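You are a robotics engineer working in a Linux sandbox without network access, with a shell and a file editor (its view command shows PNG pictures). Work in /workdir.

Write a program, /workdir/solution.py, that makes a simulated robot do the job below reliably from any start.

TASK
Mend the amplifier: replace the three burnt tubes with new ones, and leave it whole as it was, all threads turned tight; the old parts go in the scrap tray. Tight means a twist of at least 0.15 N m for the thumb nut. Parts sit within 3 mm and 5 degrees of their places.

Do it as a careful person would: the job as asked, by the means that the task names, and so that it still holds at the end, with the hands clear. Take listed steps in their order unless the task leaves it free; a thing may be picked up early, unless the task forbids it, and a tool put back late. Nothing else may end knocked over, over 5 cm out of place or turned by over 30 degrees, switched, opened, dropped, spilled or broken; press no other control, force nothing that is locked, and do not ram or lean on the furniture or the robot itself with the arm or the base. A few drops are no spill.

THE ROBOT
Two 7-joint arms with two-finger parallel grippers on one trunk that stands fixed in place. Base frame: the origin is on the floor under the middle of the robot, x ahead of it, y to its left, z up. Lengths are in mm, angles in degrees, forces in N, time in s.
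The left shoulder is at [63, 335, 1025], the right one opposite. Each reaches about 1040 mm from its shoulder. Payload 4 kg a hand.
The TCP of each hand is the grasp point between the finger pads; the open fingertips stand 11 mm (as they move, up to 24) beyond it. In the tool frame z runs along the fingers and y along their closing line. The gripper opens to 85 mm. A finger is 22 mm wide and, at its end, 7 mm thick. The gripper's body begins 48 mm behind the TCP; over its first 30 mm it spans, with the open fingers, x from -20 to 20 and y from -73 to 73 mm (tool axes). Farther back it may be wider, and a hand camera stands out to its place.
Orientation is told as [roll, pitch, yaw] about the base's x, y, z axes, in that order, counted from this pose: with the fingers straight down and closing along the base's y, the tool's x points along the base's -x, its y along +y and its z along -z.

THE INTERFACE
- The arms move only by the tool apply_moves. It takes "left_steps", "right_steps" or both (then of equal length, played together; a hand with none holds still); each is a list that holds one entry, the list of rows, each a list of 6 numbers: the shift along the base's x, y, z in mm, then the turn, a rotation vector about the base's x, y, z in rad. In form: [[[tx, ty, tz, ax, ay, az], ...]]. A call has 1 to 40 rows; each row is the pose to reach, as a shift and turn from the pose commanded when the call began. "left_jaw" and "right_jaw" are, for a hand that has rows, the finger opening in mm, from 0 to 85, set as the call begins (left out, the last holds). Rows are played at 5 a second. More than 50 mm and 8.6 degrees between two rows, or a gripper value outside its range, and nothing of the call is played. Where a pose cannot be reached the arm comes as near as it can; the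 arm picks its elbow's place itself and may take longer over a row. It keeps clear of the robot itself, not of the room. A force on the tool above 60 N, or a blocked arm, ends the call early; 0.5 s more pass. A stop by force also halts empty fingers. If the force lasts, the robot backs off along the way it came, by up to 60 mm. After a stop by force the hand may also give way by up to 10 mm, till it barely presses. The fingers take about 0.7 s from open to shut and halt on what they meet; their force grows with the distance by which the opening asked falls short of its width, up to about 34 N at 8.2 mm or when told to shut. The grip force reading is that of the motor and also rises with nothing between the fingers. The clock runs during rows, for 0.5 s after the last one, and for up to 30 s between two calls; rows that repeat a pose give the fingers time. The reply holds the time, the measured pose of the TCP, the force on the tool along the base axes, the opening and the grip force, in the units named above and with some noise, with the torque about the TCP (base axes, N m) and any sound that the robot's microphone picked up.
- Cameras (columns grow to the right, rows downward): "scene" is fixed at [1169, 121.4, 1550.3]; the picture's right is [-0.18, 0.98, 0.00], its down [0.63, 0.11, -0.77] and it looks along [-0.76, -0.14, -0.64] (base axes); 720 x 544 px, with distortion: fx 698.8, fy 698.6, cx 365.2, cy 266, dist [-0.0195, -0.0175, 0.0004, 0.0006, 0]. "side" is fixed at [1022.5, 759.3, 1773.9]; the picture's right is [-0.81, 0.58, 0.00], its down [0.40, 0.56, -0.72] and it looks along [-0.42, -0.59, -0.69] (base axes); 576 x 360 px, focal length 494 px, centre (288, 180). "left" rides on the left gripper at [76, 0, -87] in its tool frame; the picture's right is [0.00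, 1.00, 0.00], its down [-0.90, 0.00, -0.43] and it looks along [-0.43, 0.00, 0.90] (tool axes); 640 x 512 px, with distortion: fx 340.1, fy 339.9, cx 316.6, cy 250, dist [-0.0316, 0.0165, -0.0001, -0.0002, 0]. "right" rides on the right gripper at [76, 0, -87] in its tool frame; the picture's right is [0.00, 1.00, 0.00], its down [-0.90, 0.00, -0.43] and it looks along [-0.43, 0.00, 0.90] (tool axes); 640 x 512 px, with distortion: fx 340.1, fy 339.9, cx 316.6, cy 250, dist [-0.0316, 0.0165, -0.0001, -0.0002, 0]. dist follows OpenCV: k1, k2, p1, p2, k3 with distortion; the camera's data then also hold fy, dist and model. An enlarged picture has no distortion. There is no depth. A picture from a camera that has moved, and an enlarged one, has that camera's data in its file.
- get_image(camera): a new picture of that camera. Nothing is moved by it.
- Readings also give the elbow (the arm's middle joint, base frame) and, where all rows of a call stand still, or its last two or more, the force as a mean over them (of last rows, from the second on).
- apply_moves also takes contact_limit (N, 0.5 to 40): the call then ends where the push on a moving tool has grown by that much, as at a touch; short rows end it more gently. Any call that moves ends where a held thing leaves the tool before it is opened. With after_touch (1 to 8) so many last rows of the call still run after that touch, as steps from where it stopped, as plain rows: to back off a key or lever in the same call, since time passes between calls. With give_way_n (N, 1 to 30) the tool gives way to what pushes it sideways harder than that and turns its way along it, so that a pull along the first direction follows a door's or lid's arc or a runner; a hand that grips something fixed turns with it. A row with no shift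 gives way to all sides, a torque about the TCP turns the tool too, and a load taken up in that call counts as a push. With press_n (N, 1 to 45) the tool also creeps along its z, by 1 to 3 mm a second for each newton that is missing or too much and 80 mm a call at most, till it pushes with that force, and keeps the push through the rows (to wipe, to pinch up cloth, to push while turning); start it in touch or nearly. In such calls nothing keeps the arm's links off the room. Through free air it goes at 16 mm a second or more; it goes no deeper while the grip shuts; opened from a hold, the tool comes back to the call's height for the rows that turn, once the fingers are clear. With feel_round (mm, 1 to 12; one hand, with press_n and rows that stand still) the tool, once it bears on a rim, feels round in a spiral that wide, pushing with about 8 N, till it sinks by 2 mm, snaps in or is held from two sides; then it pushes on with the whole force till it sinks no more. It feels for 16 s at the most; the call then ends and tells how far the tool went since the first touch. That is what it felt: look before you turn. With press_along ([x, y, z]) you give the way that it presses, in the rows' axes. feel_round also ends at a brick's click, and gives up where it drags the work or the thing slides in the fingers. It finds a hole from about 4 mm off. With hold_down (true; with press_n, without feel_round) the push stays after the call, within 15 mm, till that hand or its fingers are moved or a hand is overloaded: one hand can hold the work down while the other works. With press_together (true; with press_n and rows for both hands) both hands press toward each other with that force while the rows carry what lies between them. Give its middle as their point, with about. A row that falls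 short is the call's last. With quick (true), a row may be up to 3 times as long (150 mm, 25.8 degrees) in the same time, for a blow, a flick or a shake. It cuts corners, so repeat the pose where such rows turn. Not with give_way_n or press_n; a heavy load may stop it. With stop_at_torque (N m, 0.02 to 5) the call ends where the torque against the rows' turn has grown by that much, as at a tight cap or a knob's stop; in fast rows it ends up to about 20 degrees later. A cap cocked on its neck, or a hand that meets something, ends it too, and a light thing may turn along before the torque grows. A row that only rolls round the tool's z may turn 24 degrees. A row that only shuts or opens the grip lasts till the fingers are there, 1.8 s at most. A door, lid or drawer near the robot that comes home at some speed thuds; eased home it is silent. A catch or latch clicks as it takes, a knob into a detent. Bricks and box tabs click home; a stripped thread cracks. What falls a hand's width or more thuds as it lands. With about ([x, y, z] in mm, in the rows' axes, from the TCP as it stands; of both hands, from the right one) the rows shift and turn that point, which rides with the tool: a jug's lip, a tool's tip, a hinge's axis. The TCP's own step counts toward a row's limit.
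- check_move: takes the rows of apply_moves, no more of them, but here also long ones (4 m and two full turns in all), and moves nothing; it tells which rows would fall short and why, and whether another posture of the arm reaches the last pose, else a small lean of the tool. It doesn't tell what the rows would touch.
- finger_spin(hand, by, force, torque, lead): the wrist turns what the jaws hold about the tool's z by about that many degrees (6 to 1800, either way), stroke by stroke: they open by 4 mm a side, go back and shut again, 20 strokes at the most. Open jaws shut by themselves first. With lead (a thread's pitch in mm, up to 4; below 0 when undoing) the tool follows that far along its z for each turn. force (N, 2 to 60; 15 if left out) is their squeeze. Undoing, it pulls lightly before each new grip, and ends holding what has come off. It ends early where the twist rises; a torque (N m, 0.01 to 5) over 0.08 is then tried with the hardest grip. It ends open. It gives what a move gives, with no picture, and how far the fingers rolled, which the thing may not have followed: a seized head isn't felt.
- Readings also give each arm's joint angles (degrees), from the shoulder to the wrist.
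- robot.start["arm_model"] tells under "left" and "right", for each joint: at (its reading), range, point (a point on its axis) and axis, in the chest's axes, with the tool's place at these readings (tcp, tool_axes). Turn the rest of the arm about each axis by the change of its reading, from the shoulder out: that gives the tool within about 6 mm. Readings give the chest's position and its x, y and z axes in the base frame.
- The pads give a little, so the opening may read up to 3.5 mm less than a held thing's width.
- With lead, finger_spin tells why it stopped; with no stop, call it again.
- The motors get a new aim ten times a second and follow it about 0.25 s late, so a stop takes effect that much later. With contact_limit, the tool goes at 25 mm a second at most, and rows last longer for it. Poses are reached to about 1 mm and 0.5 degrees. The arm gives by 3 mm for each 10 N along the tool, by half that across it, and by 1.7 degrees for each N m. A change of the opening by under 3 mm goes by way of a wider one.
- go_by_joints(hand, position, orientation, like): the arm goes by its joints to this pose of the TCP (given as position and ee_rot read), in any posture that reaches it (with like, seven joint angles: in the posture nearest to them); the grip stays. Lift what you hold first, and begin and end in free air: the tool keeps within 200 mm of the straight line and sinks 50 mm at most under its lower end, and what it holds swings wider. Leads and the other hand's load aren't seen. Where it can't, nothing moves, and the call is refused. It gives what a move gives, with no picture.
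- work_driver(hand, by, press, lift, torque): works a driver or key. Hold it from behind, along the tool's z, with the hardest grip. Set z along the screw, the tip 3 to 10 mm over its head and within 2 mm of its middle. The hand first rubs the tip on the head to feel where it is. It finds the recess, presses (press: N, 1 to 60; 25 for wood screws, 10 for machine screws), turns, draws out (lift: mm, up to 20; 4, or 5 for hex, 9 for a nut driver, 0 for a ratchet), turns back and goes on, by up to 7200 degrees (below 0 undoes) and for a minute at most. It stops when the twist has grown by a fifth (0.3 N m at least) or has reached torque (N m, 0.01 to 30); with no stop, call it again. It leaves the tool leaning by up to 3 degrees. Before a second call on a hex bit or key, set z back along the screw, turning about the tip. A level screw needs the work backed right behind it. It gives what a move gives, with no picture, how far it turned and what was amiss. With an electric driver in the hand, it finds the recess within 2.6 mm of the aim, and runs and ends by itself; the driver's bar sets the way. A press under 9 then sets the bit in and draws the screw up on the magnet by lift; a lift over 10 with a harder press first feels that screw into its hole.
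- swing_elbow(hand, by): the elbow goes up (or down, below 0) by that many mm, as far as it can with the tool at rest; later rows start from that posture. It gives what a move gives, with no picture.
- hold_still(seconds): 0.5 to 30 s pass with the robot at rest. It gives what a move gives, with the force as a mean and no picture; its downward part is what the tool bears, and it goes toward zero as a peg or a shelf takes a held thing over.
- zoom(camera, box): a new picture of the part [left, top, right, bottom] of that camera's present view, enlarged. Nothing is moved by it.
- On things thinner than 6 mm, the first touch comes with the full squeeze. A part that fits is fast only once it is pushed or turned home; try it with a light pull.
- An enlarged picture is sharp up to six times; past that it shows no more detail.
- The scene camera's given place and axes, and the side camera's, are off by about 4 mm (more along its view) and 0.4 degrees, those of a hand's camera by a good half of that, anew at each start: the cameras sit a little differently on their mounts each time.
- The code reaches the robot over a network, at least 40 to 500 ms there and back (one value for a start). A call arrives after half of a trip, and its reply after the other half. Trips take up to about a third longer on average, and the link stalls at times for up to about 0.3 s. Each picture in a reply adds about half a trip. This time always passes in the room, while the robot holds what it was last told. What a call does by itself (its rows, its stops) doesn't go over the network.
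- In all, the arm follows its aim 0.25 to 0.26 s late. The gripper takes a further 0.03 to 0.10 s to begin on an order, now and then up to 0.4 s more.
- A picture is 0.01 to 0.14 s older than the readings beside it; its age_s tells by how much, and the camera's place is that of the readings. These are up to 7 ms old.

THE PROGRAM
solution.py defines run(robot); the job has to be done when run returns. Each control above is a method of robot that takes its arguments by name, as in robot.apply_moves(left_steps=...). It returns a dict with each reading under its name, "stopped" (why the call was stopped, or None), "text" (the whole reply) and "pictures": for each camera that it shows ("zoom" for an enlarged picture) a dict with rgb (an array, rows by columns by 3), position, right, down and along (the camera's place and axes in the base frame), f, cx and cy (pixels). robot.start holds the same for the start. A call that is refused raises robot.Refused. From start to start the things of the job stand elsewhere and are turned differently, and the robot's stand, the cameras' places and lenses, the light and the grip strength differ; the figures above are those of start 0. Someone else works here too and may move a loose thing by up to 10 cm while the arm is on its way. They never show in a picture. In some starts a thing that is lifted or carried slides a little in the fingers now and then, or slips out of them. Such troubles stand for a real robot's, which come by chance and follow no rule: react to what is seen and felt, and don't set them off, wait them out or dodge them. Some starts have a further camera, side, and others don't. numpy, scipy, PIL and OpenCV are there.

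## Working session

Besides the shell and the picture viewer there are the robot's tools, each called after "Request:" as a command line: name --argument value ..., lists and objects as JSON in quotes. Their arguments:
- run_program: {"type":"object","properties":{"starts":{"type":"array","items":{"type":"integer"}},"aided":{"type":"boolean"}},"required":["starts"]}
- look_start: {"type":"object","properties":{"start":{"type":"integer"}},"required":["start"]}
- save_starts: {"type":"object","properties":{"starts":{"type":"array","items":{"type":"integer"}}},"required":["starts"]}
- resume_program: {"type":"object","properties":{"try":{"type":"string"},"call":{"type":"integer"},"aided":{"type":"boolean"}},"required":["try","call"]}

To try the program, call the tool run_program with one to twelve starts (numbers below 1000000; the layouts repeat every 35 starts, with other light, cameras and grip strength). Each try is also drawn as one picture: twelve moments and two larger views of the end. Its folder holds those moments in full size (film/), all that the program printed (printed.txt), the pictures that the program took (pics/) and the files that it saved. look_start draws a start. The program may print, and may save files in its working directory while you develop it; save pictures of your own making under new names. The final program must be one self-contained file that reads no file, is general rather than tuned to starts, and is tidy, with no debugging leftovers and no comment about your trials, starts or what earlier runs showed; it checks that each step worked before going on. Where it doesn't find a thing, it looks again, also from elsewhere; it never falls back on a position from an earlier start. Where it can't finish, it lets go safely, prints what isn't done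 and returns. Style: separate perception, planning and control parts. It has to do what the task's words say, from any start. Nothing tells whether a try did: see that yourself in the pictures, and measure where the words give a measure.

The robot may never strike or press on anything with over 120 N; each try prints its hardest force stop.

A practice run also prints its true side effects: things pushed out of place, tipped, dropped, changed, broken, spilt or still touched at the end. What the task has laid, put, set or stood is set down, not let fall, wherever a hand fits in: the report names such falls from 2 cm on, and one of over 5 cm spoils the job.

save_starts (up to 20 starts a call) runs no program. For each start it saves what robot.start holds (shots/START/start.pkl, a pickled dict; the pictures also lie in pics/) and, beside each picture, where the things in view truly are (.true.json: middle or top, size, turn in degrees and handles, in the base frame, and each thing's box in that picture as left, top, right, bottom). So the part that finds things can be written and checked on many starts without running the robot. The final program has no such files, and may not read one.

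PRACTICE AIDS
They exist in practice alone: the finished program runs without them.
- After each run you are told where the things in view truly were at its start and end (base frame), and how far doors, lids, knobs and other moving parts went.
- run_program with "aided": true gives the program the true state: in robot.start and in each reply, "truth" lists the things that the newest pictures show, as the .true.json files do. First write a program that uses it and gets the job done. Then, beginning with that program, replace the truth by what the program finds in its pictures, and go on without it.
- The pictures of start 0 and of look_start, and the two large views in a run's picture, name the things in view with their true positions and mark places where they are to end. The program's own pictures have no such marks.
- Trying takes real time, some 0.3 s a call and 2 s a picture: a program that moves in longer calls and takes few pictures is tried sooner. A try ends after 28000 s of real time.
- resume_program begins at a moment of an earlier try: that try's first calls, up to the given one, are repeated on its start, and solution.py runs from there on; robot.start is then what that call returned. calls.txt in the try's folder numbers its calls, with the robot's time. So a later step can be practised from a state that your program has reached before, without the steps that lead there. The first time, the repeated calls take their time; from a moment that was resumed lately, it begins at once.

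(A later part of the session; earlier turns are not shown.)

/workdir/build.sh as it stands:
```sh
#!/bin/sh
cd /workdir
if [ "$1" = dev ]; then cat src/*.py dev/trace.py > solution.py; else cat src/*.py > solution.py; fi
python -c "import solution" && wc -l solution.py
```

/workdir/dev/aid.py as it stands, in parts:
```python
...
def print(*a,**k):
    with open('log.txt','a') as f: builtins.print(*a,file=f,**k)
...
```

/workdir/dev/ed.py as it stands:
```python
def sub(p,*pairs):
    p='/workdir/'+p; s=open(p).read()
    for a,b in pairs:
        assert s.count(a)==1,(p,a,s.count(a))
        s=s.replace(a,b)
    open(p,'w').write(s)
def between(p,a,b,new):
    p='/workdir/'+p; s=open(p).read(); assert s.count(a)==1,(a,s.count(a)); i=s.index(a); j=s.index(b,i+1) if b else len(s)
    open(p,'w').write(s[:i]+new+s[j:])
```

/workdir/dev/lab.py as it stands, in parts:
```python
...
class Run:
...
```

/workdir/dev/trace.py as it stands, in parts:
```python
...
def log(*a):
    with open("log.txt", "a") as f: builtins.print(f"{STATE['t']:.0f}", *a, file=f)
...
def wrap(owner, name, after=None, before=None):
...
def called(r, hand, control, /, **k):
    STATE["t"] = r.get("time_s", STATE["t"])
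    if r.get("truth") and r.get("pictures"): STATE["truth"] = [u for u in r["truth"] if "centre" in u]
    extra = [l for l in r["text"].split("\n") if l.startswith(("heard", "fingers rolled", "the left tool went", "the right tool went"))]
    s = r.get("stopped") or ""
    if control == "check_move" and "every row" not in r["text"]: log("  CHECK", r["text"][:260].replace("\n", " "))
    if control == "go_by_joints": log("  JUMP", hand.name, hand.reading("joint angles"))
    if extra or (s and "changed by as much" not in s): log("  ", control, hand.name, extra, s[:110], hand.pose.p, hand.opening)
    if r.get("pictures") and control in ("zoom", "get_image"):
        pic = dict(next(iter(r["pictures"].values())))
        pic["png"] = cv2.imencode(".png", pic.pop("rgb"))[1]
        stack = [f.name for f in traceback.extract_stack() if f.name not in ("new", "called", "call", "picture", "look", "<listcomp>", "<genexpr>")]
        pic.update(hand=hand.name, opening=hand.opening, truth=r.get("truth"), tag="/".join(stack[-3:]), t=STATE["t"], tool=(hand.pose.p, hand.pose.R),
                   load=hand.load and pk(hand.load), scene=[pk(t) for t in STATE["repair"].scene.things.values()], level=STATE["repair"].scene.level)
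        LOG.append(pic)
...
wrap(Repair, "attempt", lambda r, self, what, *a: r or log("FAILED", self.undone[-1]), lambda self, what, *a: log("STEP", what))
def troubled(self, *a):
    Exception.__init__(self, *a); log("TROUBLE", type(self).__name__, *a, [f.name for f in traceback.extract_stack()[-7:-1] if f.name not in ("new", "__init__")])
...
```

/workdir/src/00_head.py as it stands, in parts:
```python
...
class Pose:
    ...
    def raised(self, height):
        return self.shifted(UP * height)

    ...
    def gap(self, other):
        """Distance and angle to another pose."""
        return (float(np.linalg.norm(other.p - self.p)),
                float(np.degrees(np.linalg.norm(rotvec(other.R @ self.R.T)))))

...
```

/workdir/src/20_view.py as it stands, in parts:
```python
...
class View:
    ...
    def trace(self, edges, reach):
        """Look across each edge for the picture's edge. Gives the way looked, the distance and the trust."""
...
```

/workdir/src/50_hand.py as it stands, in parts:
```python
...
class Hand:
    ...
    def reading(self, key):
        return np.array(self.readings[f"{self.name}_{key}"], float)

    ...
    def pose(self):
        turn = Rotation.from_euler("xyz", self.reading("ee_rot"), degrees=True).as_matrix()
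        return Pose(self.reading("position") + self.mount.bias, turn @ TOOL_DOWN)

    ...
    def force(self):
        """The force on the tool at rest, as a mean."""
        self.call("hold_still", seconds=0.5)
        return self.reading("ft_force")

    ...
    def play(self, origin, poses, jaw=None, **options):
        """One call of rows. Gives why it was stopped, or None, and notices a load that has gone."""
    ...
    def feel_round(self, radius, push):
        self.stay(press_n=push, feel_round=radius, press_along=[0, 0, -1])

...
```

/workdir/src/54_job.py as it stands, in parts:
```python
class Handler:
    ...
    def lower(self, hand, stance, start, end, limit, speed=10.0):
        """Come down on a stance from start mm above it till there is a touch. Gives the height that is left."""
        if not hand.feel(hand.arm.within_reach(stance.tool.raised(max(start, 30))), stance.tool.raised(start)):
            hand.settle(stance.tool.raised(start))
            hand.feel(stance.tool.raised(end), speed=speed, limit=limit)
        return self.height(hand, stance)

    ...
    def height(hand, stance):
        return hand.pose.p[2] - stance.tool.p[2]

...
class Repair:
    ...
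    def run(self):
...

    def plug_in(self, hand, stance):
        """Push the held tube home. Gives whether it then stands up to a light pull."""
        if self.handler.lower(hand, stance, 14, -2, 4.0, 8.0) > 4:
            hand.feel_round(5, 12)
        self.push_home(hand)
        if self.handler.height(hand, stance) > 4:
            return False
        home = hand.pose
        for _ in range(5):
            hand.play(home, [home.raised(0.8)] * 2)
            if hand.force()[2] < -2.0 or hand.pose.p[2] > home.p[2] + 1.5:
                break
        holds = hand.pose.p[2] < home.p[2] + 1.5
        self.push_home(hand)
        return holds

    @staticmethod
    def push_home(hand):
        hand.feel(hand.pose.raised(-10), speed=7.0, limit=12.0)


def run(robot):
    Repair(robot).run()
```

```bash
cd /workdir; grep -n "TROUBLE\|FAILED\|CHECK\|JUMP\|fell short" runs/017_start{0,1,2,6,13,34}/log.txt | cut -c1-260 | head -70
```

```text
runs/017_start1/log.txt:113:896 TROUBLE Trouble the left arm did not get to its place: the arm fell short ['measure', 'around', 'reaches', 'travel', 'go']
runs/017_start1/log.txt:114:901 TROUBLE Trouble the left arm did not get to its place: the arm fell short ['measure', 'around', 'reaches', 'travel', 'go']
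runs/017_start2/log.txt:84:675 TROUBLE Trouble the left arm did not get to its place: the arm fell short ['measure', 'around', 'reaches', 'travel', 'go']
runs/017_start2/log.txt:85:680 TROUBLE Trouble the left arm did not get to its place: the arm fell short ['measure', 'around', 'reaches', 'travel', 'go']
runs/017_start2/log.txt:128:899 TROUBLE Trouble no way was found to take hold of the thumb nut ['attempt', 'put_on_nut', 'start_nut', 'carry']
runs/017_start2/log.txt:130:899 TROUBLE Trouble no way was found to take hold of the thumb nut ['attempt', 'put_on_nut', 'start_nut', 'carry']
runs/017_start2/log.txt:132:899 TROUBLE Trouble no way was found to take hold of the thumb nut ['attempt', 'put_on_nut', 'start_nut', 'carry']
runs/017_start2/log.txt:134:899 TROUBLE Trouble no way was found to take hold of the thumb nut ['attempt', 'put_on_nut', 'start_nut', 'carry']
runs/017_start2/log.txt:136:899 TROUBLE Trouble no way was found to take hold of the thumb nut ['attempt', 'put_on_nut', 'start_nut', 'carry']
runs/017_start2/log.txt:138:899 TROUBLE Trouble no way was found to take hold of the thumb nut ['attempt', 'put_on_nut', 'start_nut', 'carry']
runs/017_start2/log.txt:139:899 FAILED screw the thumb nut tight: no way was found to take hold of the thumb nut
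runs/017_start13/log.txt:111:896 TROUBLE Trouble the right arm did not get to its place: stopped in row 26 (right hand): the force on the tool passed its limit at 60 N (the readings are from after the stop); the commanded pose is now the measured one ['measure
runs/017_start13/log.txt:131:984 TROUBLE Trouble the thumb nut cannot be put in its place as it is held ['attempt', 'put_on_nut', 'start_nut', 'carry']
runs/017_start13/log.txt:132:984 TROUBLE Trouble the thumb nut cannot be put in its place as it is held ['attempt', 'put_on_nut', 'start_nut', 'carry']
runs/017_start13/log.txt:140:1009 TROUBLE Astray the thumb nut is not where it should be ['carry', 'grasp', 'approach', 'recheck']
runs/017_start34/log.txt:109:916 TROUBLE Trouble the left arm did not get to its place: the arm fell short ['measure', 'around', 'reaches', 'travel', 'go']
runs/017_start34/log.txt:110:921 TROUBLE Trouble the left arm did not get to its place: the arm fell short ['measure', 'around', 'reaches', 'travel', 'go']
runs/017_start34/log.txt:139:1096 TROUBLE Trouble no way was found to take hold of the thumb nut ['attempt', 'put_on_nut', 'start_nut', 'carry']
runs/017_start34/log.txt:141:1096 TROUBLE Trouble no way was found to take hold of the thumb nut ['attempt', 'put_on_nut', 'start_nut', 'carry']
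runs/017_start34/log.txt:143:1096 TROUBLE Trouble no way was found to take hold of the thumb nut ['attempt', 'put_on_nut', 'start_nut', 'carry']
runs/017_start34/log.txt:145:1096 TROUBLE Trouble no way was found to take hold of the thumb nut ['attempt', 'put_on_nut', 'start_nut', 'carry']
runs/017_start34/log.txt:147:1096 TROUBLE Trouble no way was found to take hold of the thumb nut ['attempt', 'put_on_nut', 'start_nut', 'carry']
runs/017_start34/log.txt:149:1096 TROUBLE Trouble no way was found to take hold of the thumb nut ['attempt', 'put_on_nut', 'start_nut', 'carry']
runs/017_start34/log.txt:150:1096 FAILED screw the thumb nut tight: no way was found to take hold of the thumb nut
```

```bash
cd /workdir; ls runs/017_start34 runs/017_start34/film | head -40; awk '$0 ~ /./' runs/017_start34/calls.txt | grep -n "" | sed -n 1,3p | cut -c1-300; grep -n " 9[0-2][0-9]\.[0-9]" runs/017_start34/calls.txt | cut -c1-330 | head -30
```

```text
runs/017_start34:
calls.txt
film
film.png
log.pkl
log.txt
pics
printed.txt
solution.py

runs/017_start34/film:
00_0s.png
01_23s.png
02_45s.png
03_74s.png
04_95s.png
05_148s.png
06_377s.png
07_469s.png
08_583s.png
09_724s.png
10_900s.png
11_1105s.png
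1:1 0.3 s check_move
2:2 4.4 s apply_moves
3:3 4.6 s check_move
346:346 900.1 s hold_still
347:347 901.2 s apply_moves
348:348 902.4 s hold_still
349:349 904.8 s apply_moves
350:350 906.0 s hold_still
351:351 907.7 s apply_moves
352:352 909.9 s apply_moves
353:353 910.2 s check_move
354:354 916.0 s apply_moves
355:355 916.3 s check_move
356:356 921.0 s apply_moves
357:357 921.4 s check_move
358:358 927.0 s apply_moves
```

```bash
cd /workdir; cat > /tmp/e.py <<'EOF'
exec(open('/workdir/dev/ed.py').read())
between('src/54_job.py','    def plug_in(self','def run(robot)','''    def plug_in(self, hand, stance):
        """Push the held tube home. Gives whether it then stands up to a light pull."""
        if self.handler.lower(hand, stance, 14, -2, 4.0, 8.0) > 4:
            hand.feel_round(5, 12)
        push_home = functools.partial(hand.feel, hand.pose.raised(-10), speed=7.0, limit=12.0)
        push_home()
        if self.handler.height(hand, stance) > 4:
            return False
        home = hand.pose
        for _ in range(5):
            hand.play(home, [home.raised(0.8)] * 2)
            if hand.force()[2] < -2.0 or hand.pose.p[2] > home.p[2] + 1.5:
                break
        holds = hand.pose.p[2] < home.p[2] + 1.5
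        push_home()
        return holds


''')
sub('dev/trace.py',
 ('def troubled(self','''wrap(Hand, "glide", lambda r, self, *w, **k: r == "the arm fell short" and log("  SHORT", self.name, self.pose.p, w[-1].p, self.pose.gap(w[-1]), self.reading("joint angles"), STATE["text"][:400].replace("\\n", " | ")))
def troubled(self'''),
 ('    s = r.get("stopped") or ""\n','    s = r.get("stopped") or ""\n    STATE["text"] = r["text"]\n'))
EOF
python /tmp/e.py; ./build.sh dev
```

```text
2226 solution.py
```

Request:
run_program --starts '[68,54,37,69,44,46,50,63,65,66]' --aided true

```text
start 68: the program ran to its end; ended at 1310 s after 459 calls; force stops 0; side effects: none; picture: runs/018_start68/film.png
truly, at the start (base frame, mm): headphone amplifier middle [676.0, -48.0, 880.0], turned -69.0 degrees; tube guard middle [654.0, -57.0, 938.0], turned -69.0 degrees; tube middle [686.0, 282.0, 853.0], turned 137.0 degrees; tube middle [799.0, 195.0, 837.0], turned -76.0 degrees; tube middle [630.0, 236.0, 826.0], turned 128.0 degrees; tube middle [684.0, -133.0, 879.0], turned -69.0 degrees; thumb nut middle [654.0, -57.0, 951.0], turned -69.0 degrees; burnt tube middle [624.0, 20.0, 892.0], turned -69.0 degrees; burnt tube middle [641.0, -23.0, 890.0], turned -69.0 degrees; burnt tube middle [668.0, -94.0, 879.0], turned -69.0 degrees; tamp scrap top [671.0, -335.0, 804.0], turned -97.0 degrees; scrap tray middle [671.0, -335.0, 815.0], turned -97.0 degrees
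truly, at the end (base frame, mm): headphone amplifier middle [676.0, -48.0, 880.0], turned -69.0 degrees; tube guard middle [654.0, -57.0, 938.0], turned -69.0 degrees; tube middle [624.0, 20.0, 892.0], turned -82.0 degrees; tube middle [641.0, -23.0, 890.0], turned 169.0 degrees; tube middle [668.0, -94.0, 879.0], turned 172.0 degrees; tube middle [684.0, -133.0, 879.0], turned -69.0 degrees; thumb nut middle [654.0, -57.0, 951.0], turned -66.0 degrees; burnt tube middle [665.0, -390.0, 820.0], turned 96.0 degrees; burnt tube middle [659.0, -308.0, 819.0], turned 85.0 degrees; burnt tube middle [714.0, -348.0, 815.0], turned 177.0 degrees; tamp scrap top [671.0, -335.0, 804.0], turned -97.0 degrees; scrap tray middle [671.0, -335.0, 815.0], turned -97.0 degrees
truly, parts that move: battery tester test button slides from 0 (shut) to 3 (open) mm: -0 at the start, -0 to -0 on the way, -0 at the end; tester cradle contact spring slides from 0 (shut) to 2 (open) mm: -0 at the start, -0 to -0 on the way, -0 at the end
The amplifier is mended.

start 54: the program ran to its end; ended at 1290 s after 469 calls; force stops 0; side effects: none; picture: runs/018_start54/film.png
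truly, at the start (base frame, mm): headphone amplifier middle [675.0, -55.0, 880.0], turned -97.0 degrees; tube guard middle [651.0, -52.0, 938.0], turned -97.0 degrees; tube middle [648.0, 346.0, 839.0], turned 129.0 degrees; tube middle [659.0, 153.0, 851.0], turned -21.0 degrees; tube middle [794.0, 206.0, 826.0], turned 73.0 degrees; tube middle [641.0, -134.0, 879.0], turned -97.0 degrees; thumb nut middle [651.0, -52.0, 951.0], turned -97.0 degrees; burnt tube middle [660.0, 29.0, 892.0], turned -97.0 degrees; burnt tube middle [655.0, -17.0, 890.0], turned -97.0 degrees; burnt tube middle [646.0, -92.0, 879.0], turned -97.0 degrees; tamp scrap top [714.0, -330.0, 804.0], turned -86.0 degrees
truly, at the end (base frame, mm): headphone amplifier middle [674.0, -55.0, 880.0], turned -97.0 degrees; tube guard middle [650.0, -53.0, 938.0], turned -97.0 degrees; tube middle [660.0, 29.0, 892.0], turned 139.0 degrees; tube middle [655.0, -17.0, 890.0], turned -29.0 degrees; tube middle [646.0, -92.0, 879.0], turned 96.0 degrees; tube middle [641.0, -134.0, 879.0], turned -97.0 degrees; thumb nut middle [651.0, -52.0, 951.0], turned -125.0 degrees; burnt tube middle [660.0, -336.0, 820.0], turned -175.0 degrees; burnt tube middle [770.0, -329.0, 819.0], turned -2.0 degrees; burnt tube middle [724.0, -342.0, 815.0], turned 5.0 degrees; tamp scrap top [714.0, -330.0, 804.0], turned -86.0 degrees
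truly, parts that move: test rig power switch turns from 0 (shut) to 24 (open) degrees: -0 at the start, -0 to -0 on the way, -0 at the end; battery tester test button slides from 0 (shut) to 3 (open) mm: -0 at the start, -0 to -0 on the way, -0 at the end; tester cradle contact spring slides from 0 (shut) to 2 (open) mm: -0 at the start, -0 to -0 on the way, -0 at the end
The amplifier is mended.

start 37: the program ran to its end; ended at 1190 s after 443 calls; force stops 0; side effects: none; picture: runs/018_start37/film.png
truly, at the start (base frame, mm): headphone amplifier middle [654.0, -26.0, 880.0], turned -96.0 degrees; tube guard middle [630.0, -23.0, 938.0], turned -96.0 degrees; tube middle [643.0, 326.0, 839.0], turned -60.0 degrees; tube middle [792.0, 302.0, 837.0], turned -72.0 degrees; tube middle [627.0, 199.0, 826.0], turned 155.0 degrees; tube middle [621.0, -104.0, 879.0], turned -96.0 degrees; thumb nut middle [630.0, -23.0, 951.0], turned -96.0 degrees; burnt tube middle [639.0, 59.0, 892.0], turned -96.0 degrees; burnt tube middle [634.0, 13.0, 890.0], turned -96.0 degrees; burnt tube middle [625.0, -63.0, 879.0], turned -96.0 degrees; tamp scrap top [686.0, -322.0, 804.0], turned -94.0 degrees; tube holder middle [698.0, 236.0, 813.0], turned -92.0 degrees
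truly, at the end (base frame, mm): headphone amplifier middle [653.0, -26.0, 880.0], turned -96.0 degrees; tube guard middle [630.0, -23.0, 938.0], turned -96.0 degrees; tube middle [639.0, 59.0, 892.0], turned 144.0 degrees; tube middle [634.0, 13.0, 890.0], turned 176.0 degrees; tube middle [625.0, -63.0, 879.0], turned 175.0 degrees; tube middle [621.0, -104.0, 879.0], turned -96.0 degrees; thumb nut middle [630.0, -23.0, 951.0], turned 57.0 degrees; burnt tube middle [655.0, -369.0, 819.0], turned 92.0 degrees; burnt tube middle [662.0, -271.0, 819.0], turned 82.0 degrees; burnt tube middle [738.0, -294.0, 814.0], turned 37.0 degrees; tamp scrap top [686.0, -322.0, 804.0], turned -94.0 degrees; scrap tray middle [686.0, -322.0, 815.0], turned -94.0 degrees
truly, parts that move: battery tester test button slides from 0 (shut) to 3 (open) mm: -0 at the start, -0 to -0 on the way, -0 at the end; tester cradle contact spring slides from 0 (shut) to 2 (open) mm: -0 at the start, -0 to -0 on the way, -0 at the end
The amplifier is mended.

start 69: the program ran to its end; ended at 1421 s after 485 calls; force stops 0; side effects: none; picture: runs/018_start69/film.png
truly, at the start (base frame, mm): headphone amplifier middle [644.0, -10.0, 880.0], turned -99.0 degrees; tube guard middle [621.0, -6.0, 938.0], turned -99.0 degrees; tube middle [698.0, 197.0, 816.0], turned 87.0 degrees; tube middle [730.0, 268.0, 814.0], turned -120.0 degrees; tube middle [679.0, 392.0, 826.0], turned 77.0 degrees; tube middle [608.0, -87.0, 879.0], turned -99.0 degrees; thumb nut middle [621.0, -6.0, 951.0], turned -99.0 degrees; burnt tube middle [633.0, 75.0, 892.0], turned -99.0 degrees; burnt tube middle [626.0, 30.0, 890.0], turned -99.0 degrees; burnt tube middle [615.0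, -46.0, 879.0], turned -99.0 degrees; tamp scrap top [614.0, -272.0, 804.0], turned -95.0 degrees; scrap tray middle [614.0, -272.0, 815.0], turned -95.0 degrees
truly, at the end (base frame, mm): headphone amplifier middle [644.0, -10.0, 880.0], turned -99.0 degrees; tube guard middle [620.0, -6.0, 938.0], turned -99.0 degrees; tube middle [633.0, 75.0, 892.0], turned -125.0 degrees; tube middle [626.0, 30.0, 890.0], turned -68.0 degrees; tube middle [614.0, -45.0, 879.0], turned -158.0 degrees; tube middle [608.0, -87.0, 879.0], turned -99.0 degrees; thumb nut middle [620.0, -6.0, 951.0], turned 53.0 degrees; burnt tube middle [585.0, -324.0, 820.0], turned 92.0 degrees; burnt tube middle [597.0, -224.0, 819.0], turned -90.0 degrees; burnt tube middle [582.0, -269.0, 814.0], turned 86.0 degrees; tamp scrap top [614.0, -272.0, 804.0], turned -95.0 degrees; scrap tray middle [614.0, -272.0, 815.0], turned -95.0 degrees; tube holder middle [628.0, 267.0, 813.0], turned -107.0 degrees
truly, parts that move: battery tester test button slides from 0 (shut) to 3 (open) mm: -0 at the start, -0 to -0 on the way, -0 at the end; tester cradle contact spring slides from 0 (shut) to 2 (open) mm: -0 at the start, -0 to -0 on the way, -0 at the end; test rig power switch turns from 0 (shut) to 24 (open) degrees: -0 at the start, -0 to -0 on the way, -0 at the end
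The amplifier is mended.

start 44: the program ran to its end; ended at 1234 s after 464 calls; force stops 0; side effects: none; picture: runs/018_start44/film.png
truly, at the start (base frame, mm): headphone amplifier middle [648.0, -86.0, 880.0], turned -95.0 degrees; tube guard middle [624.0, -83.0, 938.0], turned -95.0 degrees; tube middle [552.0, 116.0, 839.0], turned 54.0 degrees; tube middle [686.0, 126.0, 851.0], turned 73.0 degrees; tube middle [587.0, 113.0, 811.0], turned -25.0 degrees; tube middle [617.0, -165.0, 879.0], turned -95.0 degrees; thumb nut middle [624.0, -83.0, 951.0], turned -95.0 degrees; burnt tube middle [631.0, -2.0, 892.0], turned -95.0 degrees; burnt tube middle [627.0, -48.0, 890.0], turned -95.0 degrees; burnt tube middle [620.0, -123.0, 879.0], turned -95.0 degrees; tamp scrap top [614.0, -354.0, 804.0], turned -78.0 degrees; tube holder middle [649.0, 162.0, 813.0], turned -76.0 degrees; scrap tray middle [614.0, -354.0, 815.0], turned -78.0 degrees
truly, at the end (base frame, mm): headphone amplifier middle [648.0, -85.0, 880.0], turned -95.0 degrees; tube guard middle [624.0, -83.0, 938.0], turned -95.0 degrees; tube middle [631.0, -2.0, 892.0], turned -116.0 degrees; tube middle [627.0, -48.0, 890.0], turned 69.0 degrees; tube middle [620.0, -123.0, 879.0], turned 143.0 degrees; tube middle [617.0, -165.0, 879.0], turned -95.0 degrees; thumb nut middle [624.0, -83.0, 951.0], turned -117.0 degrees; burnt tube middle [560.0, -343.0, 820.0], turned -177.0 degrees; burnt tube middle [670.0, -357.0, 819.0], turned -169.0 degrees; burnt tube middle [619.0, -378.0, 815.0], turned -168.0 degrees; tamp scrap top [615.0, -354.0, 804.0], turned -78.0 degrees; scrap tray middle [615.0, -354.0, 815.0], turned -78.0 degrees
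truly, parts that move: test rig power switch turns from 0 (shut) to 24 (open) degrees: -0 at the start, -0 to -0 on the way, -0 at the end; battery tester test button slides from 0 (shut) to 3 (open) mm: -0 at the start, -0 to -0 on the way, -0 at the end; tester cradle contact spring slides from 0 (shut) to 2 (open) mm: -0 at the start, -0 to -0 on the way, -0 at the end; soldering station heat knob turns from 0 (shut) to 120 (open) degrees: 60 at the start, 60 to 60 on the way, 60 at the end
The amplifier is mended.

start 46: the program ran to its end; ended at 1424 s after 483 calls; force stops 0; side effects: none; picture: runs/018_start46/film.png
truly, at the start (base frame, mm): headphone amplifier middle [634.0, -30.0, 880.0], turned -89.0 degrees; tube guard middle [610.0, -30.0, 938.0], turned -89.0 degrees; tube middle [594.0, 168.0, 822.0], turned -133.0 degrees; tube middle [592.0, 207.0, 837.0], turned -78.0 degrees; tube middle [722.0, 240.0, 826.0], turned 41.0 degrees; tube middle [611.0, -112.0, 879.0], turned -89.0 degrees; thumb nut middle [610.0, -30.0, 951.0], turned -89.0 degrees; burnt tube middle [609.0, 52.0, 892.0], turned -89.0 degrees; burnt tube middle [610.0, 6.0, 890.0], turned -89.0 degrees; burnt tube middle [610.0, -70.0, 879.0], turned -89.0 degrees; tamp scrap top [654.0, -321.0, 804.0], turned -95.0 degrees
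truly, at the end (base frame, mm): headphone amplifier middle [634.0, -30.0, 880.0], turned -89.0 degrees; tube guard middle [609.0, -30.0, 938.0], turned -89.0 degrees; tube middle [550.0, 207.0, 816.0], turned -35.0 degrees; tube middle [609.0, 6.0, 890.0], turned -47.0 degrees; tube middle [610.0, -70.0, 879.0], turned 72.0 degrees; tube middle [611.0, -112.0, 879.0], turned -89.0 degrees; thumb nut middle [610.0, -30.0, 951.0], turned 62.0 degrees; burnt tube middle [650.0, -372.0, 820.0], turned -104.0 degrees; burnt tube middle [636.0, -286.0, 819.0], turned 85.0 degrees; burnt tube middle [699.0, -329.0, 815.0], turned 179.0 degrees; tamp scrap top [654.0, -321.0, 804.0], turned -95.0 degrees; scrap tray middle [654.0, -321.0, 815.0], turned -95.0 degrees
truly, parts that move: test rig power switch turns from 0 (shut) to 24 (open) degrees: -0 at the start, -0 to -0 on the way, -0 at the end; test rig test button slides from 0 (shut) to 3 (open) mm: -0 at the start, -0 to -0 on the way, -0 at the end; battery tester test button slides from 0 (shut) to 3 (open) mm: -0 at the start, -0 to -0 on the way, -0 at the end; tester cradle contact spring slides from 0 (shut) to 2 (open) mm: -0 at the start, -0 to -0 on the way, -0 at the end; test rig stop button slides from 0 (shut) to 3 (open) mm: -0 at the start, -0 to -0 on the way, -0 at the end
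Not done:
put in the new rectifier tube: no way was found to take hold of the new rectifier tube

start 50: the program ran to its end; ended at 1487 s after 482 calls; force stops 0; side effects: none; picture: runs/018_start50/film.png
truly, at the start (base frame, mm): headphone amplifier middle [623.0, -131.0, 880.0], turned -87.0 degrees; tube guard middle [599.0, -133.0, 938.0], turned -87.0 degrees; tube middle [560.0, 144.0, 815.0], turned 87.0 degrees; tube middle [698.0, 254.0, 837.0], turned 44.0 degrees; tube middle [630.0, 225.0, 826.0], turned 165.0 degrees; tube middle [603.0, -215.0, 879.0], turned -87.0 degrees; thumb nut middle [599.0, -133.0, 951.0], turned -87.0 degrees; burnt tube middle [594.0, -51.0, 892.0], turned -87.0 degrees; burnt tube middle [597.0, -97.0, 890.0], turned -87.0 degrees; burnt tube middle [601.0, -173.0, 879.0], turned -87.0 degrees; tamp scrap top [624.0, -396.0, 804.0], turned -99.0 degrees; tube holder middle [662.0, 109.0, 813.0], turned -93.0 degrees; scrap tray middle [624.0, -396.0, 815.0], turned -99.0 degrees
truly, at the end (base frame, mm): headphone amplifier middle [635.0, -144.0, 880.0], turned -84.0 degrees; tube guard middle [611.0, -146.0, 938.0], turned -84.0 degrees; tube middle [603.0, -65.0, 892.0], turned -161.0 degrees; tube middle [608.0, -111.0, 890.0], turned 35.0 degrees; tube middle [616.0, -186.0, 879.0], turned -159.0 degrees; tube middle [620.0, -228.0, 879.0], turned -84.0 degrees; thumb nut middle [612.0, -146.0, 951.0], turned 49.0 degrees; burnt tube middle [669.0, -427.0, 820.0], turned -8.0 degrees; burnt tube middle [608.0, -345.0, 818.0], turned 70.0 degrees; burnt tube middle [594.0, -427.0, 814.0], turned 171.0 degrees; tamp scrap top [624.0, -396.0, 804.0], turned -99.0 degrees; scrap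 tray middle [624.0, -396.0, 815.0], turned -99.0 degrees
truly, parts that move: test rig power switch turns from 0 (shut) to 24 (open) degrees: -0 at the start, -0 to -0 on the way, -0 at the end; battery tester test button slides from 0 (shut) to 3 (open) mm: -0 at the start, -0 to -0 on the way, -0 at the end; tester cradle contact spring slides from 0 (shut) to 2 (open) mm: -0 at the start, -0 to -0 on the way, -0 at the end
The amplifier is mended.

start 63: the program ran to its end; ended at 1432 s after 459 calls; force stops 0; side effects: none; picture: runs/018_start63/film.png
truly, at the start (base frame, mm): headphone amplifier middle [568.0, -111.0, 880.0], turned -98.0 degrees; tube guard middle [545.0, -108.0, 938.0], turned -98.0 degrees; tube middle [740.0, -77.0, 839.0], turned -50.0 degrees; tube middle [455.0, 87.0, 814.0], turned -68.0 degrees; tube middle [715.0, 178.0, 826.0], turned -46.0 degrees; tube middle [533.0, -189.0, 879.0], turned -98.0 degrees; thumb nut middle [545.0, -108.0, 951.0], turned -98.0 degrees; burnt tube middle [556.0, -27.0, 892.0], turned -98.0 degrees; burnt tube middle [550.0, -72.0, 890.0], turned -98.0 degrees; burnt tube middle [539.0, -148.0, 879.0], turned -98.0 degrees; tamp scrap top [547.0, -374.0, 804.0], turned -86.0 degrees; tube holder middle [548.0, 167.0, 813.0], turned -62.0 degrees; scrap tray middle [547.0, -374.0, 815.0], turned -86.0 degrees; battery tester test button middle [779.0, 209.0, 827.0], slid to -0.0 (shut 0.0, open 3.0); rechargeable battery middle [790.0, 80.0, 811.0], turned -94.0 degrees; rechargeable battery middle [786.0, 14.0, 811.0], turned -93.0 degrees
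truly, at the end (base frame, mm): headphone amplifier middle [568.0, -111.0, 880.0], turned -98.0 degrees; tube guard middle [544.0, -108.0, 938.0], turned -98.0 degrees; tube middle [556.0, -27.0, 892.0], turned 33.0 degrees; tube middle [549.0, -72.0, 890.0], turned 40.0 degrees; tube middle [539.0, -148.0, 879.0], turned -25.0 degrees; tube middle [533.0, -189.0, 879.0], turned -98.0 degrees; thumb nut middle [544.0, -108.0, 951.0], turned -128.0 degrees; burnt tube middle [601.0, -392.0, 820.0], turned 7.0 degrees; burnt tube middle [521.0, -389.0, 819.0], turned -176.0 degrees; burnt tube middle [554.0, -339.0, 814.0], turned -89.0 degrees; tamp scrap top [547.0, -374.0, 804.0], turned -86.0 degrees; scrap tray middle [547.0, -374.0, 815.0], turned -86.0 degrees; sponge middle [770.0, 580.0, 816.0], turned 180.0 degrees
truly, parts that move: battery tester test button slides from 0 (shut) to 3 (open) mm: -0 at the start, -0 to -0 on the way, -0 at the end; test rig power switch turns from 0 (shut) to 24 (open) degrees: -0 at the start, -0 to -0 on the way, -0 at the end; test rig test button slides from 0 (shut) to 3 (open) mm: -0 at the start, -0 to -0 on the way, -0 at the end; test rig stop button slides from 0 (shut) to 3 (open) mm: -0 at the start, -0 to -0 on the way, -0 at the end; tester cradle contact spring slides from 0 (shut) to 2 (open) mm: -0 at the start, -0 to -0 on the way, -0 at the end
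The amplifier is mended.

start 65: the program ran to its end; ended at 1226 s after 405 calls; force stops 0; side effects: none; picture: runs/018_start65/film.png
truly, at the start (base frame, mm): headphone amplifier middle [576.0, -89.0, 880.0], turned -100.0 degrees; tube guard middle [552.0, -84.0, 938.0], turned -100.0 degrees; tube middle [752.0, 111.0, 839.0], turned 132.0 degrees; tube middle [534.0, 277.0, 837.0], turned 107.0 degrees; tube middle [563.0, 68.0, 810.0], turned -79.0 degrees; tube middle [537.0, -165.0, 879.0], turned -100.0 degrees; thumb nut middle [552.0, -84.0, 951.0], turned -100.0 degrees; burnt tube middle [567.0, -4.0, 892.0], turned -100.0 degrees; burnt tube middle [559.0, -49.0, 890.0], turned -100.0 degrees; burnt tube middle [545.0, -124.0, 879.0], turned -100.0 degrees; tamp scrap top [571.0, -387.0, 804.0], turned -88.0 degrees; tube holder middle [632.0, 166.0, 813.0], turned -76.0 degrees; rechargeable battery middle [768.0, 22.0, 811.0], turned -104.0 degrees; rechargeable battery middle [785.0, 86.0, 811.0], turned -105.0 degrees; battery tester test button middle [779.0, 209.0, 827.0], slid to -0.0 (shut 0.0, open 3.0); rechargeable battery middle [801.0, 12.0, 811.0], turned -106.0 degrees
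truly, at the end (base frame, mm): headphone amplifier middle [576.0, -89.0, 880.0], turned -100.0 degrees; tube guard middle [551.0, -84.0, 938.0], turned -101.0 degrees; tube middle [567.0, -4.0, 892.0], turned 166.0 degrees; tube middle [559.0, -49.0, 890.0], turned 126.0 degrees; tube middle [563.0, 68.0, 810.0], turned -79.0 degrees; tube middle [537.0, -165.0, 879.0], turned -100.0 degrees; thumb nut middle [552.0, -84.0, 951.0], turned -131.0 degrees; burnt tube middle [625.0, -407.0, 820.0], turned 6.0 degrees; burnt tube middle [516.0, -362.0, 819.0], turned 3.0 degrees; burnt tube middle [559.0, -437.0, 815.0], turned -85.0 degrees; tamp scrap top [571.0, -387.0, 804.0], turned -88.0 degrees; scrap tray middle [571.0, -387.0, 815.0], turned -88.0 degrees; sponge middle [770.0, 580.0, 816.0], turned 180.0 degrees
truly, parts that move: battery tester test button slides from 0 (shut) to 3 (open) mm: -0 at the start, -0 to -0 on the way, -0 at the end; test rig power switch turns from 0 (shut) to 24 (open) degrees: -0 at the start, -0 to -0 on the way, -0 at the end; test rig test button slides from 0 (shut) to 3 (open) mm: -0 at the start, -0 to -0 on the way, -0 at the end; test rig stop button slides from 0 (shut) to 3 (open) mm: -0 at the start, -0 to -0 on the way, -0 at the end; tester cradle contact spring slides from 0 (shut) to 2 (open) mm: -0 at the start, -0 to -0 on the way, -0 at the end
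Not done:
put in the new preamp tube: no way was found to take hold of the new preamp tube

start 66: the program ran to its end; ended at 1475 s after 550 calls; force stops 0; side effects: none; picture: runs/018_start66/film.png
truly, at the start (base frame, mm): headphone amplifier middle [581.0, 64.0, 880.0], turned -102.0 degrees; tube guard middle [557.0, 69.0, 938.0], turned -102.0 degrees; tube middle [702.0, 324.0, 816.0], turned -74.0 degrees; tube middle [609.0, 435.0, 837.0], turned 15.0 degrees; tube middle [531.0, 307.0, 826.0], turned -133.0 degrees; tube middle [540.0, -11.0, 879.0], turned -102.0 degrees; thumb nut middle [557.0, 69.0, 951.0], turned -102.0 degrees; burnt tube middle [575.0, 149.0, 892.0], turned -102.0 degrees; burnt tube middle [565.0, 104.0, 890.0], turned -102.0 degrees; burnt tube middle [549.0, 30.0, 879.0], turned -102.0 degrees; tamp scrap top [608.0, -193.0, 804.0], turned -95.0 degrees; scrap tray middle [608.0, -193.0, 815.0], turned -95.0 degrees; tube holder middle [605.0, 315.0, 813.0], turned -90.0 degrees
truly, at the end (base frame, mm): headphone amplifier middle [581.0, 64.0, 880.0], turned -102.0 degrees; tube guard middle [557.0, 69.0, 938.0], turned -102.0 degrees; tube middle [575.0, 149.0, 892.0], turned 156.0 degrees; tube middle [565.0, 104.0, 890.0], turned -162.0 degrees; tube middle [549.0, 30.0, 879.0], turned 49.0 degrees; tube middle [540.0, -12.0, 879.0], turned -102.0 degrees; thumb nut middle [557.0, 69.0, 951.0], turned 46.0 degrees; burnt tube middle [583.0, -242.0, 820.0], turned 92.0 degrees; burnt tube middle [584.0, -145.0, 819.0], turned -92.0 degrees; burnt tube middle [573.0, -190.0, 814.0], turned -95.0 degrees; tamp scrap top [609.0, -194.0, 804.0], turned -95.0 degrees; tube holder middle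 [605.0, 315.0, 813.0], turned -90.0 degrees
truly, parts that move: test rig power switch turns from 0 (shut) to 24 (open) degrees: -0 at the start, -0 to -0 on the way, -0 at the end; test rig test button slides from 0 (shut) to 3 (open) mm: -0 at the start, -0 to -0 on the way, -0 at the end; test rig stop button slides from 0 (shut) to 3 (open) mm: -0 at the start, -0 to -0 on the way, -0 at the end; battery tester test button slides from 0 (shut) to 3 (open) mm: -0 at the start, -0 to -0 on the way, -0 at the end; tester cradle contact spring slides from 0 (shut) to 2 (open) mm: -0 at the start, -0 to -0 on the way, -0 at the end
The amplifier is mended.
```

```bash
cd /workdir; grep -n "TROUBLE\|FAILED\|CHECK\|SHORT" runs/018_start*/log.txt | cut -c10-420 | awk -F: '{k=$1" "substr($3,6,60); if(!(k in s)){s[k]=1; print}}' | head -60
```

```text
start37/log.txt:3:24   CHECK right hand would fall short: row 16 (row 16: joint 6 at its end (1 is at the shoulder); short by 5.0 mm and 98.0 degrees; another posture of the arm reaches the last pose)
start46/log.txt:112:1095 TROUBLE Trouble no way was found to take hold of the new rectifier tube ['attempt', 'put_in', 'make_handy', 'set_down', 'carry']
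start46/log.txt:138:1095 FAILED put in the new rectifier tube: no way was found to take hold of the new rectifier tube
start50/log.txt:98:969   SHORT right [ 599.5 -141.8  969.4] [ 611.9 -153.1  952.4] (23.88747964134303, 2.1789742483750625) [  6.2  38.4 -19.1  68.4   6.9  71.3  38.2] time_s: 968.9 | left_position: [459.3, 560.5, 1106.1] | left_ee_rot: [0.2, 0.0, 49.8] | left_ft_force: [0.1, -0.4, 0.1] | left_ft_torque: [0.0, 0.0, 0.0] | left_opening: 45.3 | left_grip_force: 0.0 | left_joint angles: [-33.5, 20.9, -5.8, 69.9,
start50/log.txt:99:969 TROUBLE Trouble the right arm did not get to its place: the arm fell short ['measure', 'around', 'reaches', 'travel', 'go']
start50/log.txt:100:974   SHORT right [ 577.2 -183.7  929.1] [ 564.2 -172.1  946.2] (24.462265552905723, 2.3021424827518757) [ -9.4  38.8 -43.6  85.3  31.5  60.6 138.4] time_s: 974.3 | left_position: [460.6, 559.7, 1105.8] | left_ee_rot: [0.3, 0.0, 49.8] | left_ft_force: [-0.4, -0.3, 0.0] | left_ft_torque: [-0.01, 0.03, 0.0] | left_opening: 45.3 | left_grip_force: 0.0 | left_joint angles: [-33.5, 20.8, -5.8,
start50/log.txt:110:1048 TROUBLE Astray the amplifier is not where it should be ['attempt', 'put_in', 'carry', 'recheck']
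start54/log.txt:74:718 TROUBLE Astray the new power tube is not where it should be ['carry', 'grasp', 'approach', 'recheck']
start63/log.txt:62:682   CHECK right hand would fall short: row 12 (row 12: joint 6 at its end (1 is at the shoulder); short by 16.0 mm and 34.0 degrees; another posture of the arm reaches the last pose)
start65/log.txt:103:871 TROUBLE Trouble no way was found to take hold of the new preamp tube ['attempt', 'put_in', 'make_handy', 'set_down', 'carry']
start65/log.txt:129:871 FAILED put in the new preamp tube: no way was found to take hold of the new preamp tube
start69/log.txt:107:963   SHORT left [635.    8.9 981.8] [636.8  10.6 964.4] (17.606837274010754, 0.8743332031545409) [ 23.5  49.4 -11.2  43.3   5.1  82.6  29.4] time_s: 962.6 | left_position: [634.1, 10.0, 981.2] | left_ee_rot: [0.4, 6.2, 119.7] | left_ft_force: [-8.5, 3.4, 22.1] | left_ft_torque: [-0.31, 0.53, -0.1] | left_opening: 37.5 | left_grip_force: 5.5 | left_joint angles: [23.5, 49.4, -11.2, 43.3, 
start69/log.txt:108:963 TROUBLE Trouble the left arm did not get to its place: the arm fell short ['measure', 'around', 'reaches', 'travel', 'go']
start69/log.txt:109:969   SHORT left [639.6  50.7 946.3] [636.8  48.5 964.4] (18.410787928385663, 0.9215333001870829) [ 32.5  51.9  13.6  44.1  -5.9  84.9 -83.4] time_s: 968.7 | left_position: [638.7, 51.8, 945.7] | left_ee_rot: [-0.6, 4.8, -120.1] | left_ft_force: [-1.0, 0.2, -0.8] | left_ft_torque: [-0.02, -0.02, -0.01] | left_opening: 36.2 | left_grip_force: 0.0 | left_joint angles: [32.5, 51.9, 13.6, 44.
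```

```bash
cd /workdir; sed -n '/STEP put in the new rect/,/STEP put the guard/p' runs/018_start46/log.txt | cut -c1-220 | head -50; echo; sed -n '/STEP put in the new preamp/,/STEP put the guard/p' runs/018_start65/log.txt | cut -c1-220 | head -20
```

```text
815 STEP put in the new rectifier tube
842  find#69 18s new rectifier tube <new rectifier tube [ 821.1 -122.7  866.2] tilt96 b-0.3 s0.28 ERR[ 271.1 -329.7   50.2] tilt92> <new rectifier tube [ 844.1 -221.7  889.6] tilt0 b-0.0 s0.22 ERR[ 294.1 -428.7   73.6] t
883  find#72 21s new rectifier tube <new rectifier tube [ 831.5 -133.5  820.1] tilt75 b0.1 s0.27 ERR[ 281.5 -340.5    4.1] tilt92> <new rectifier tube [738.8 -94.7 912.8] tilt91 b2.1 s0.22 ERR[ 188.8 -301.7   96.8] tilt9
915  find#75 17s new rectifier tube <new rectifier tube [ 783.7 -167.9  821.3] tilt75 b-0.2 s0.18 ERR[ 233.7 -374.9    5.3] tilt92>
954  find#78 13s new rectifier tube <new rectifier tube [803.3 -97.6 916.9] tilt95 b179.4 s0.20 ERR[ 253.3 -304.6  100.9] tilt92> <new rectifier tube [ 750.8 -114.1  821.6] tilt82 b-179.6 s0.17 ERR[ 200.8 -321.1    5.6] 
985  find#81 15s new rectifier tube <new rectifier tube [841.  -64.7 821.9] tilt69 b89.1 s0.21 ERR[ 291.  -271.7    5.9] tilt92> <new rectifier tube [ 786.8 -149.6  822.3] tilt102 b-1.4 s0.19 ERR[ 236.8 -356.6    6.3] ti
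1009  find#84 13s new rectifier tube <new rectifier tube [791.1 -32.4 823.1] tilt113 b-90.5 s0.28 ERR[ 241.1 -239.4    7.1] tilt92> <new rectifier tube [ 836.2 -126.   817.5] tilt92 b0.5 s0.21 ERR[ 286.2 -333.     1.5] t
1036  find#87 12s new rectifier tube <new rectifier tube [ 733.4 -152.5  913. ] tilt91 b-0.9 s0.25 ERR[ 183.4 -359.5   97. ] tilt92> <new rectifier tube [ 838.3 -154.1  924.3] tilt92 b0.0 s0.24 ERR[ 288.3 -361.1  108.3] 
1066  find#90 19s new rectifier tube <new rectifier tube [ 817.3 -199.4  818.1] tilt96 b179.9 s0.25 ERR[ 267.3 -406.4    2.1] tilt92>
1095  find#93 16s new rectifier tube <new rectifier tube [ 836.3 -196.5  816.5] tilt74 b-0.1 s0.37 ERR[ 286.3 -403.5    0.5] tilt92> <new rectifier tube [ 835.2 -122.2  821.1] tilt75 b-0.2 s0.32 ERR[ 285.2 -329.2    5.1]
1095  plan 1s new rectifier tube 1 None
1095  plan 1s new rectifier tube 12 None
1095  plan 1s new rectifier tube 12 None
1095  plan 0s new rectifier tube 0 None
1095 TROUBLE Trouble no way was found to take hold of the new rectifier tube ['attempt', 'put_in', 'make_handy', 'set_down', 'carry']
1095  plan 1s new rectifier tube 1 None
1095  plan 1s new rectifier tube 12 None
1095  plan 1s new rectifier tube 12 None
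1095  plan 0s new rectifier tube 0 None
1095 TROUBLE Trouble no way was found to take hold of the new rectifier tube ['attempt', 'put_in', 'make_handy', 'set_down', 'carry']
1095  plan 1s new rectifier tube 1 None
1095  plan 1s new rectifier tube 12 None
1095  plan 1s new rectifier tube 12 None
1095  plan 0s new rectifier tube 0 None
1095 TROUBLE Trouble no way was found to take hold of the new rectifier tube ['attempt', 'put_in', 'make_handy', 'set_down', 'carry']
1095  plan 1s new rectifier tube 1 None
1095  plan 1s new rectifier tube 12 None
1095  plan 1s new rectifier tube 12 None
1095  plan 0s new rectifier tube 0 None
1095 TROUBLE Trouble no way was found to take hold of the new rectifier tube ['attempt', 'put_in', 'make_handy', 'set_down', 'carry']
1095  plan 1s new rectifier tube 1 None
1095  plan 1s new rectifier tube 12 None
1095  plan 1s new rectifier tube 12 None
1095  plan 0s new rectifier tube 0 None
1095 TROUBLE Trouble no way was found to take hold of the new rectifier tube ['attempt', 'put_in', 'make_handy', 'set_down', 'carry']
1095  plan 1s new rectifier tube 1 None
1095  plan 1s new rectifier tube 12 None
1095  plan 1s new rectifier tube 12 None
1095  plan 0s new rectifier tube 0 None
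1095 TROUBLE Trouble no way was found to take hold of the new rectifier tube ['attempt', 'put_in', 'make_handy', 'set_down', 'carry']
1095 FAILED put in the new rectifier tube: no way was found to take hold of the new rectifier tube
1095 STEP put the guard back

848 STEP put in the new preamp tube
871  find#69 8s new preamp tube <new preamp tube [563.   68.3 811. ] tilt91 b-169.0 s0.48 ERR[-0.   0.3  1. ] tilt90> <new preamp tube [631.8 117.7 861.3] tilt81 b13.9 s0.23 ERR[68.8 49.7 51.3] tilt90> <new preamp tube [
871  plan 6s new preamp tube 1 None
871  plan 7s new preamp tube 12 None
871  plan 6s new preamp tube 12 None
871  plan 6s new preamp tube 0 None
871 TROUBLE Trouble no way was found to take hold of the new preamp tube ['attempt', 'put_in', 'make_handy', 'set_down', 'carry']
871  plan 6s new preamp tube 1 None
871  plan 6s new preamp tube 12 None
871  plan 7s new preamp tube 12 None
871  plan 7s new preamp tube 0 None
871 TROUBLE Trouble no way was found to take hold of the new preamp tube ['attempt', 'put_in', 'make_handy', 'set_down', 'carry']
871  plan 6s new preamp tube 1 None
871  plan 4s new preamp tube 12 None
871  plan 6s new preamp tube 12 None
871  plan 5s new preamp tube 0 None
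871 TROUBLE Trouble no way was found to take hold of the new preamp tube ['attempt', 'put_in', 'make_handy', 'set_down', 'carry']
871  plan 5s new preamp tube 1 None
871  plan 6s new preamp tube 12 None
871  plan 6s new preamp tube 12 None
```

```bash
cd /workdir; head -24 runs/018_start46/log.txt | cut -c1-420; sed -n '/STEP put in/,/STEP put in the new rect/p' runs/018_start46/log.txt | cut -c1-200 | head -40; python - <<'EOF'
exec(open('/workdir/dev/lab.py').read())
r=Run('018_start46'); last=None
for i,p in enumerate(r.L):
    for t in p['truth'] or []:
        if t['name']=='tube' and t['size'][0]>31 and 'centre' in t:
            s=(tuple(np.round(t['centre'])),t['tilt'])
            if s!=last: print(i,p['t'],p['tag'],s); last=s
EOF
```

```text
0 STEP find the amplifier
37  calibrate 4 <guard [610.7 -30.  938. ] tilt0 b0.4 s0.64 ERR[ 0.7 -0.   0. ] tilt0> [-2.1  1.1  4.4] [0.0, -0.09, 0.03]
44  calibrate 4 <guard [610.7 -30.1 938.8] tilt0 b0.5 s0.66 ERR[ 0.7 -0.1  0.8] tilt0> [-2.1  1.4  3.9] [0.02, -0.13, -0.12]
109   JUMP left [ -35.    20.8   -7.8   70.2    2.9   89.2 -157.3]
141  calibrate 4 <guard [609.8 -29.8 938.3] tilt0 b0.6 s0.60 ERR[-0.2  0.2  0.3] tilt0> [-1.9  0.5  3.9] [-0.02, 0.0, 0.01]
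141  find#28 2s scrap tray <scrap tray [ 654.5 -323.   815.2] tilt0 b-5.3 s0.62 >
141  find#28 11s tube holder <tube holder [655.8 214.8 813.3] tilt0 b0.0 s0.75 ERR[ 0.8 -0.2  0.3] tilt0>
141  find#28 9s new rectifier tube <new rectifier tube [ 775.8 -186.2  816.3] tilt88 b-0.1 s0.16 ERR[ 181.8 -354.2   -5.7] tilt106>
141  find#28 1s new power tube <new power tube [592.7 206.5 837.6] tilt0 b0.0 s0.56 ERR[ 0.7 -0.5  0.6] tilt0>
141  find#28 1s new preamp tube <new preamp tube [722.9 240.  826.7] tilt0 b0.0 s0.45 ERR[ 0.9 -0.   0.7] tilt0>
141 STEP take off the thumb nut
141  plan 2s thumb nut 14 arm1 lean0 c0.0+4.2 jaw42 tilt0
176  confirm#28 <thumb nut [610.5 -30.1 951.3] tilt0 b0.5 s0.59 ERR[ 0.5 -0.1  0.3] tilt0> moved [-0.2  0.  -0. ]
182  at thumb nut left [610.8 -30.2 969.7] [ 21.  62. -58.  32.  50.  99. 131.]
262    finger_spin left ['fingers rolled: -1020.0']  [610.5 -30.1 973.5] 35.8
331    finger_spin left ['fingers rolled: -730.0']  [610.8 -30.1 975.8] 35.8
384    finger_spin left ['fingers rolled: -540.0'] it has come off its thread and is still held [610.  -30.6 982.4] 24.2
399  inhand#29 <thumb nut [640.5 369.6 887. ] tilt1 b30.2 s0.59 ERR[ 0.5 -0.4  1. ] tilt1> foot [ 0.2 -0.1  0.3] ang0.0 prior ERR[ 0.7 -0.2  1.3] tilt1
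399  over thumb nut left [640.2 370.1 826.6] tilt0 c3.1 jaw42 op24.2 [-21.  49. -38.  66.  29.  74. 136.]
411  lowered [-0.7  0.5  0.8]
411  release thumb nut [-0.6  0.4  0.8] [0.9 0.  0.4]
414 STEP take off the guard
414  plan 1s guard 2 arm1 lean25 c1.0+0.2 jaw70 tilt25
419  confirm#30 <guard [610.7 -29.8 938.7] tilt0 b0.6 s0.50 ERR[0.7 0.2 0.7] tilt0> moved [ 0.   0.3 -0. ]
647 STEP put in the new power tube
673  find#53 1s new power tube <new power tube [592.4 206.5 837.6] tilt0 b0.0 s0.63 ERR[ 0.4 -0.5  0.6] tilt0>
673  plan 1s new power tube 1 arm1 lean12 c0.0+0.0 jaw45 tilt12
673  plan 1s new power tube 1 arm1 lean12 c0.0+0.0 jaw45 tilt12
679  confirm#53 <new power tube [592.4 206.5 837.6] tilt0 b0.0 s0.63 ERR[ 0.4 -0.5  0.6] tilt0> moved [-0.1  0.   0. ]
686  at new power tube left [594.7 207.5 871.9] [ 11.  48.   5.  67. -11.  75. -34.]
695  confirm#54 <amplifier [633.7 -29.6 880.4] tilt0 b0.5 s0.65 ERR[0.2 0.4 0.4] tilt0> moved [-0.1  0.2  0. ]
695  inhand#55 <new power tube [609.6   5.4 921.3] tilt0 b-119.6 s0.49 ERR[0.6 0.4 0.3] tilt0> foot [ 0.4 -0.   0.1] ang0.0 prior ERR[0.4 0.1 0.5] tilt0
695  over new power tube left [611.4   7.9 924.2] tilt12 c0.2 jaw45 op26.5 [ 27.  51.   8.  45. -19.  86. -81.]
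705    apply_moves left ['heard: snap'] stopped in row 12 (left hand): the force on the tool changed by as much as was asked; the commanded pose now l [611.5   7.4 924.6] 26.5
706  lowered [ 0.1 -0.6  0.4]
716  plugged True [ 0.  -0.6  0.4]
716  release new power tube [-0.  -0.4  0.4] [ 0.7 -0.2 -0.2]
729  measure#58 <new power tube [610.    5.7 890. ] tilt0 b-119.5 s0.62 ERR[ 0.  -0.3  0. ] tilt0> local [-0.4 35.5 52.4] 0.1
729 STEP put in the new preamp tube
752  find#61 1s new preamp tube <new preamp tube [723.  239.7 826.7] tilt0 b-0.0 s0.56 ERR[ 1.  -0.3  0.7] tilt0>
752  plan 1s new preamp tube 1 arm1 lean12 c0.0+0.1 jaw39 tilt12
752  plan 1s new preamp tube 1 arm1 lean12 c0.0+0.1 jaw39 tilt12
760  confirm#61 <new preamp tube [722.8 239.8 826.7] tilt0 b-0.0 s0.49 ERR[ 0.8 -0.2  0.7] tilt0> moved [-0.2  0.1  0. ]
768  at new preamp tube left [721.2 238.6 849.9] [ -1.  53. -24.  65.  30.  57. 138.]
777  confirm#62 <amplifier [633.8 -29.7 880.4] tilt0 b0.5 s0.42 ERR[0.3 0.3 0.4] tilt0> moved [ 0.1 -0.1 -0. ]
777  inhand#63 <new preamp tube [610.7 -69.3 910.6] tilt0 b45.5 s0.32 ERR[ 0.7  0.7 -0.4] tilt0> foot [ 0.5 -0.   0.2] ang0.0 prior ERR[ 1.  1. -0.] tilt0
777  over new preamp tube left [609.9 -71.2 902.3] tilt12 c1.4 jaw39 op20.7 [ 38.  59. -16.  33.  26.  89.  88.]
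785    apply_moves left ['heard: snap'] stopped in row 13 (left hand): the force on the tool changed by as much as was asked; the commanded pose now l [609.8 -71.7 902.2] 20.7
786  lowered [-0.1 -0.5 -0.1]
804  plugged True [-0.1 -0.5 -0.1]
804  release new preamp tube [-0.1 -0.6 -0.1] [ 0.4 -2.9 -0.6]
815  measure#66 <new preamp tube [610.9 -70.2 879. ] tilt0 b45.5 s0.52 ERR[ 0.9 -0.2  0. ] tilt0> local [ -0.2 -40.4  52.4] 0.2
815 STEP put in the new rectifier tube
0 7.0 survey/spot_guard/overlook ((np.float64(594.0), np.float64(168.0), np.float64(822.0)), 106)
54 694.7 put_in/carry/recheck ((np.float64(550.0), np.float64(207.0), np.float64(816.0)), 92)
```

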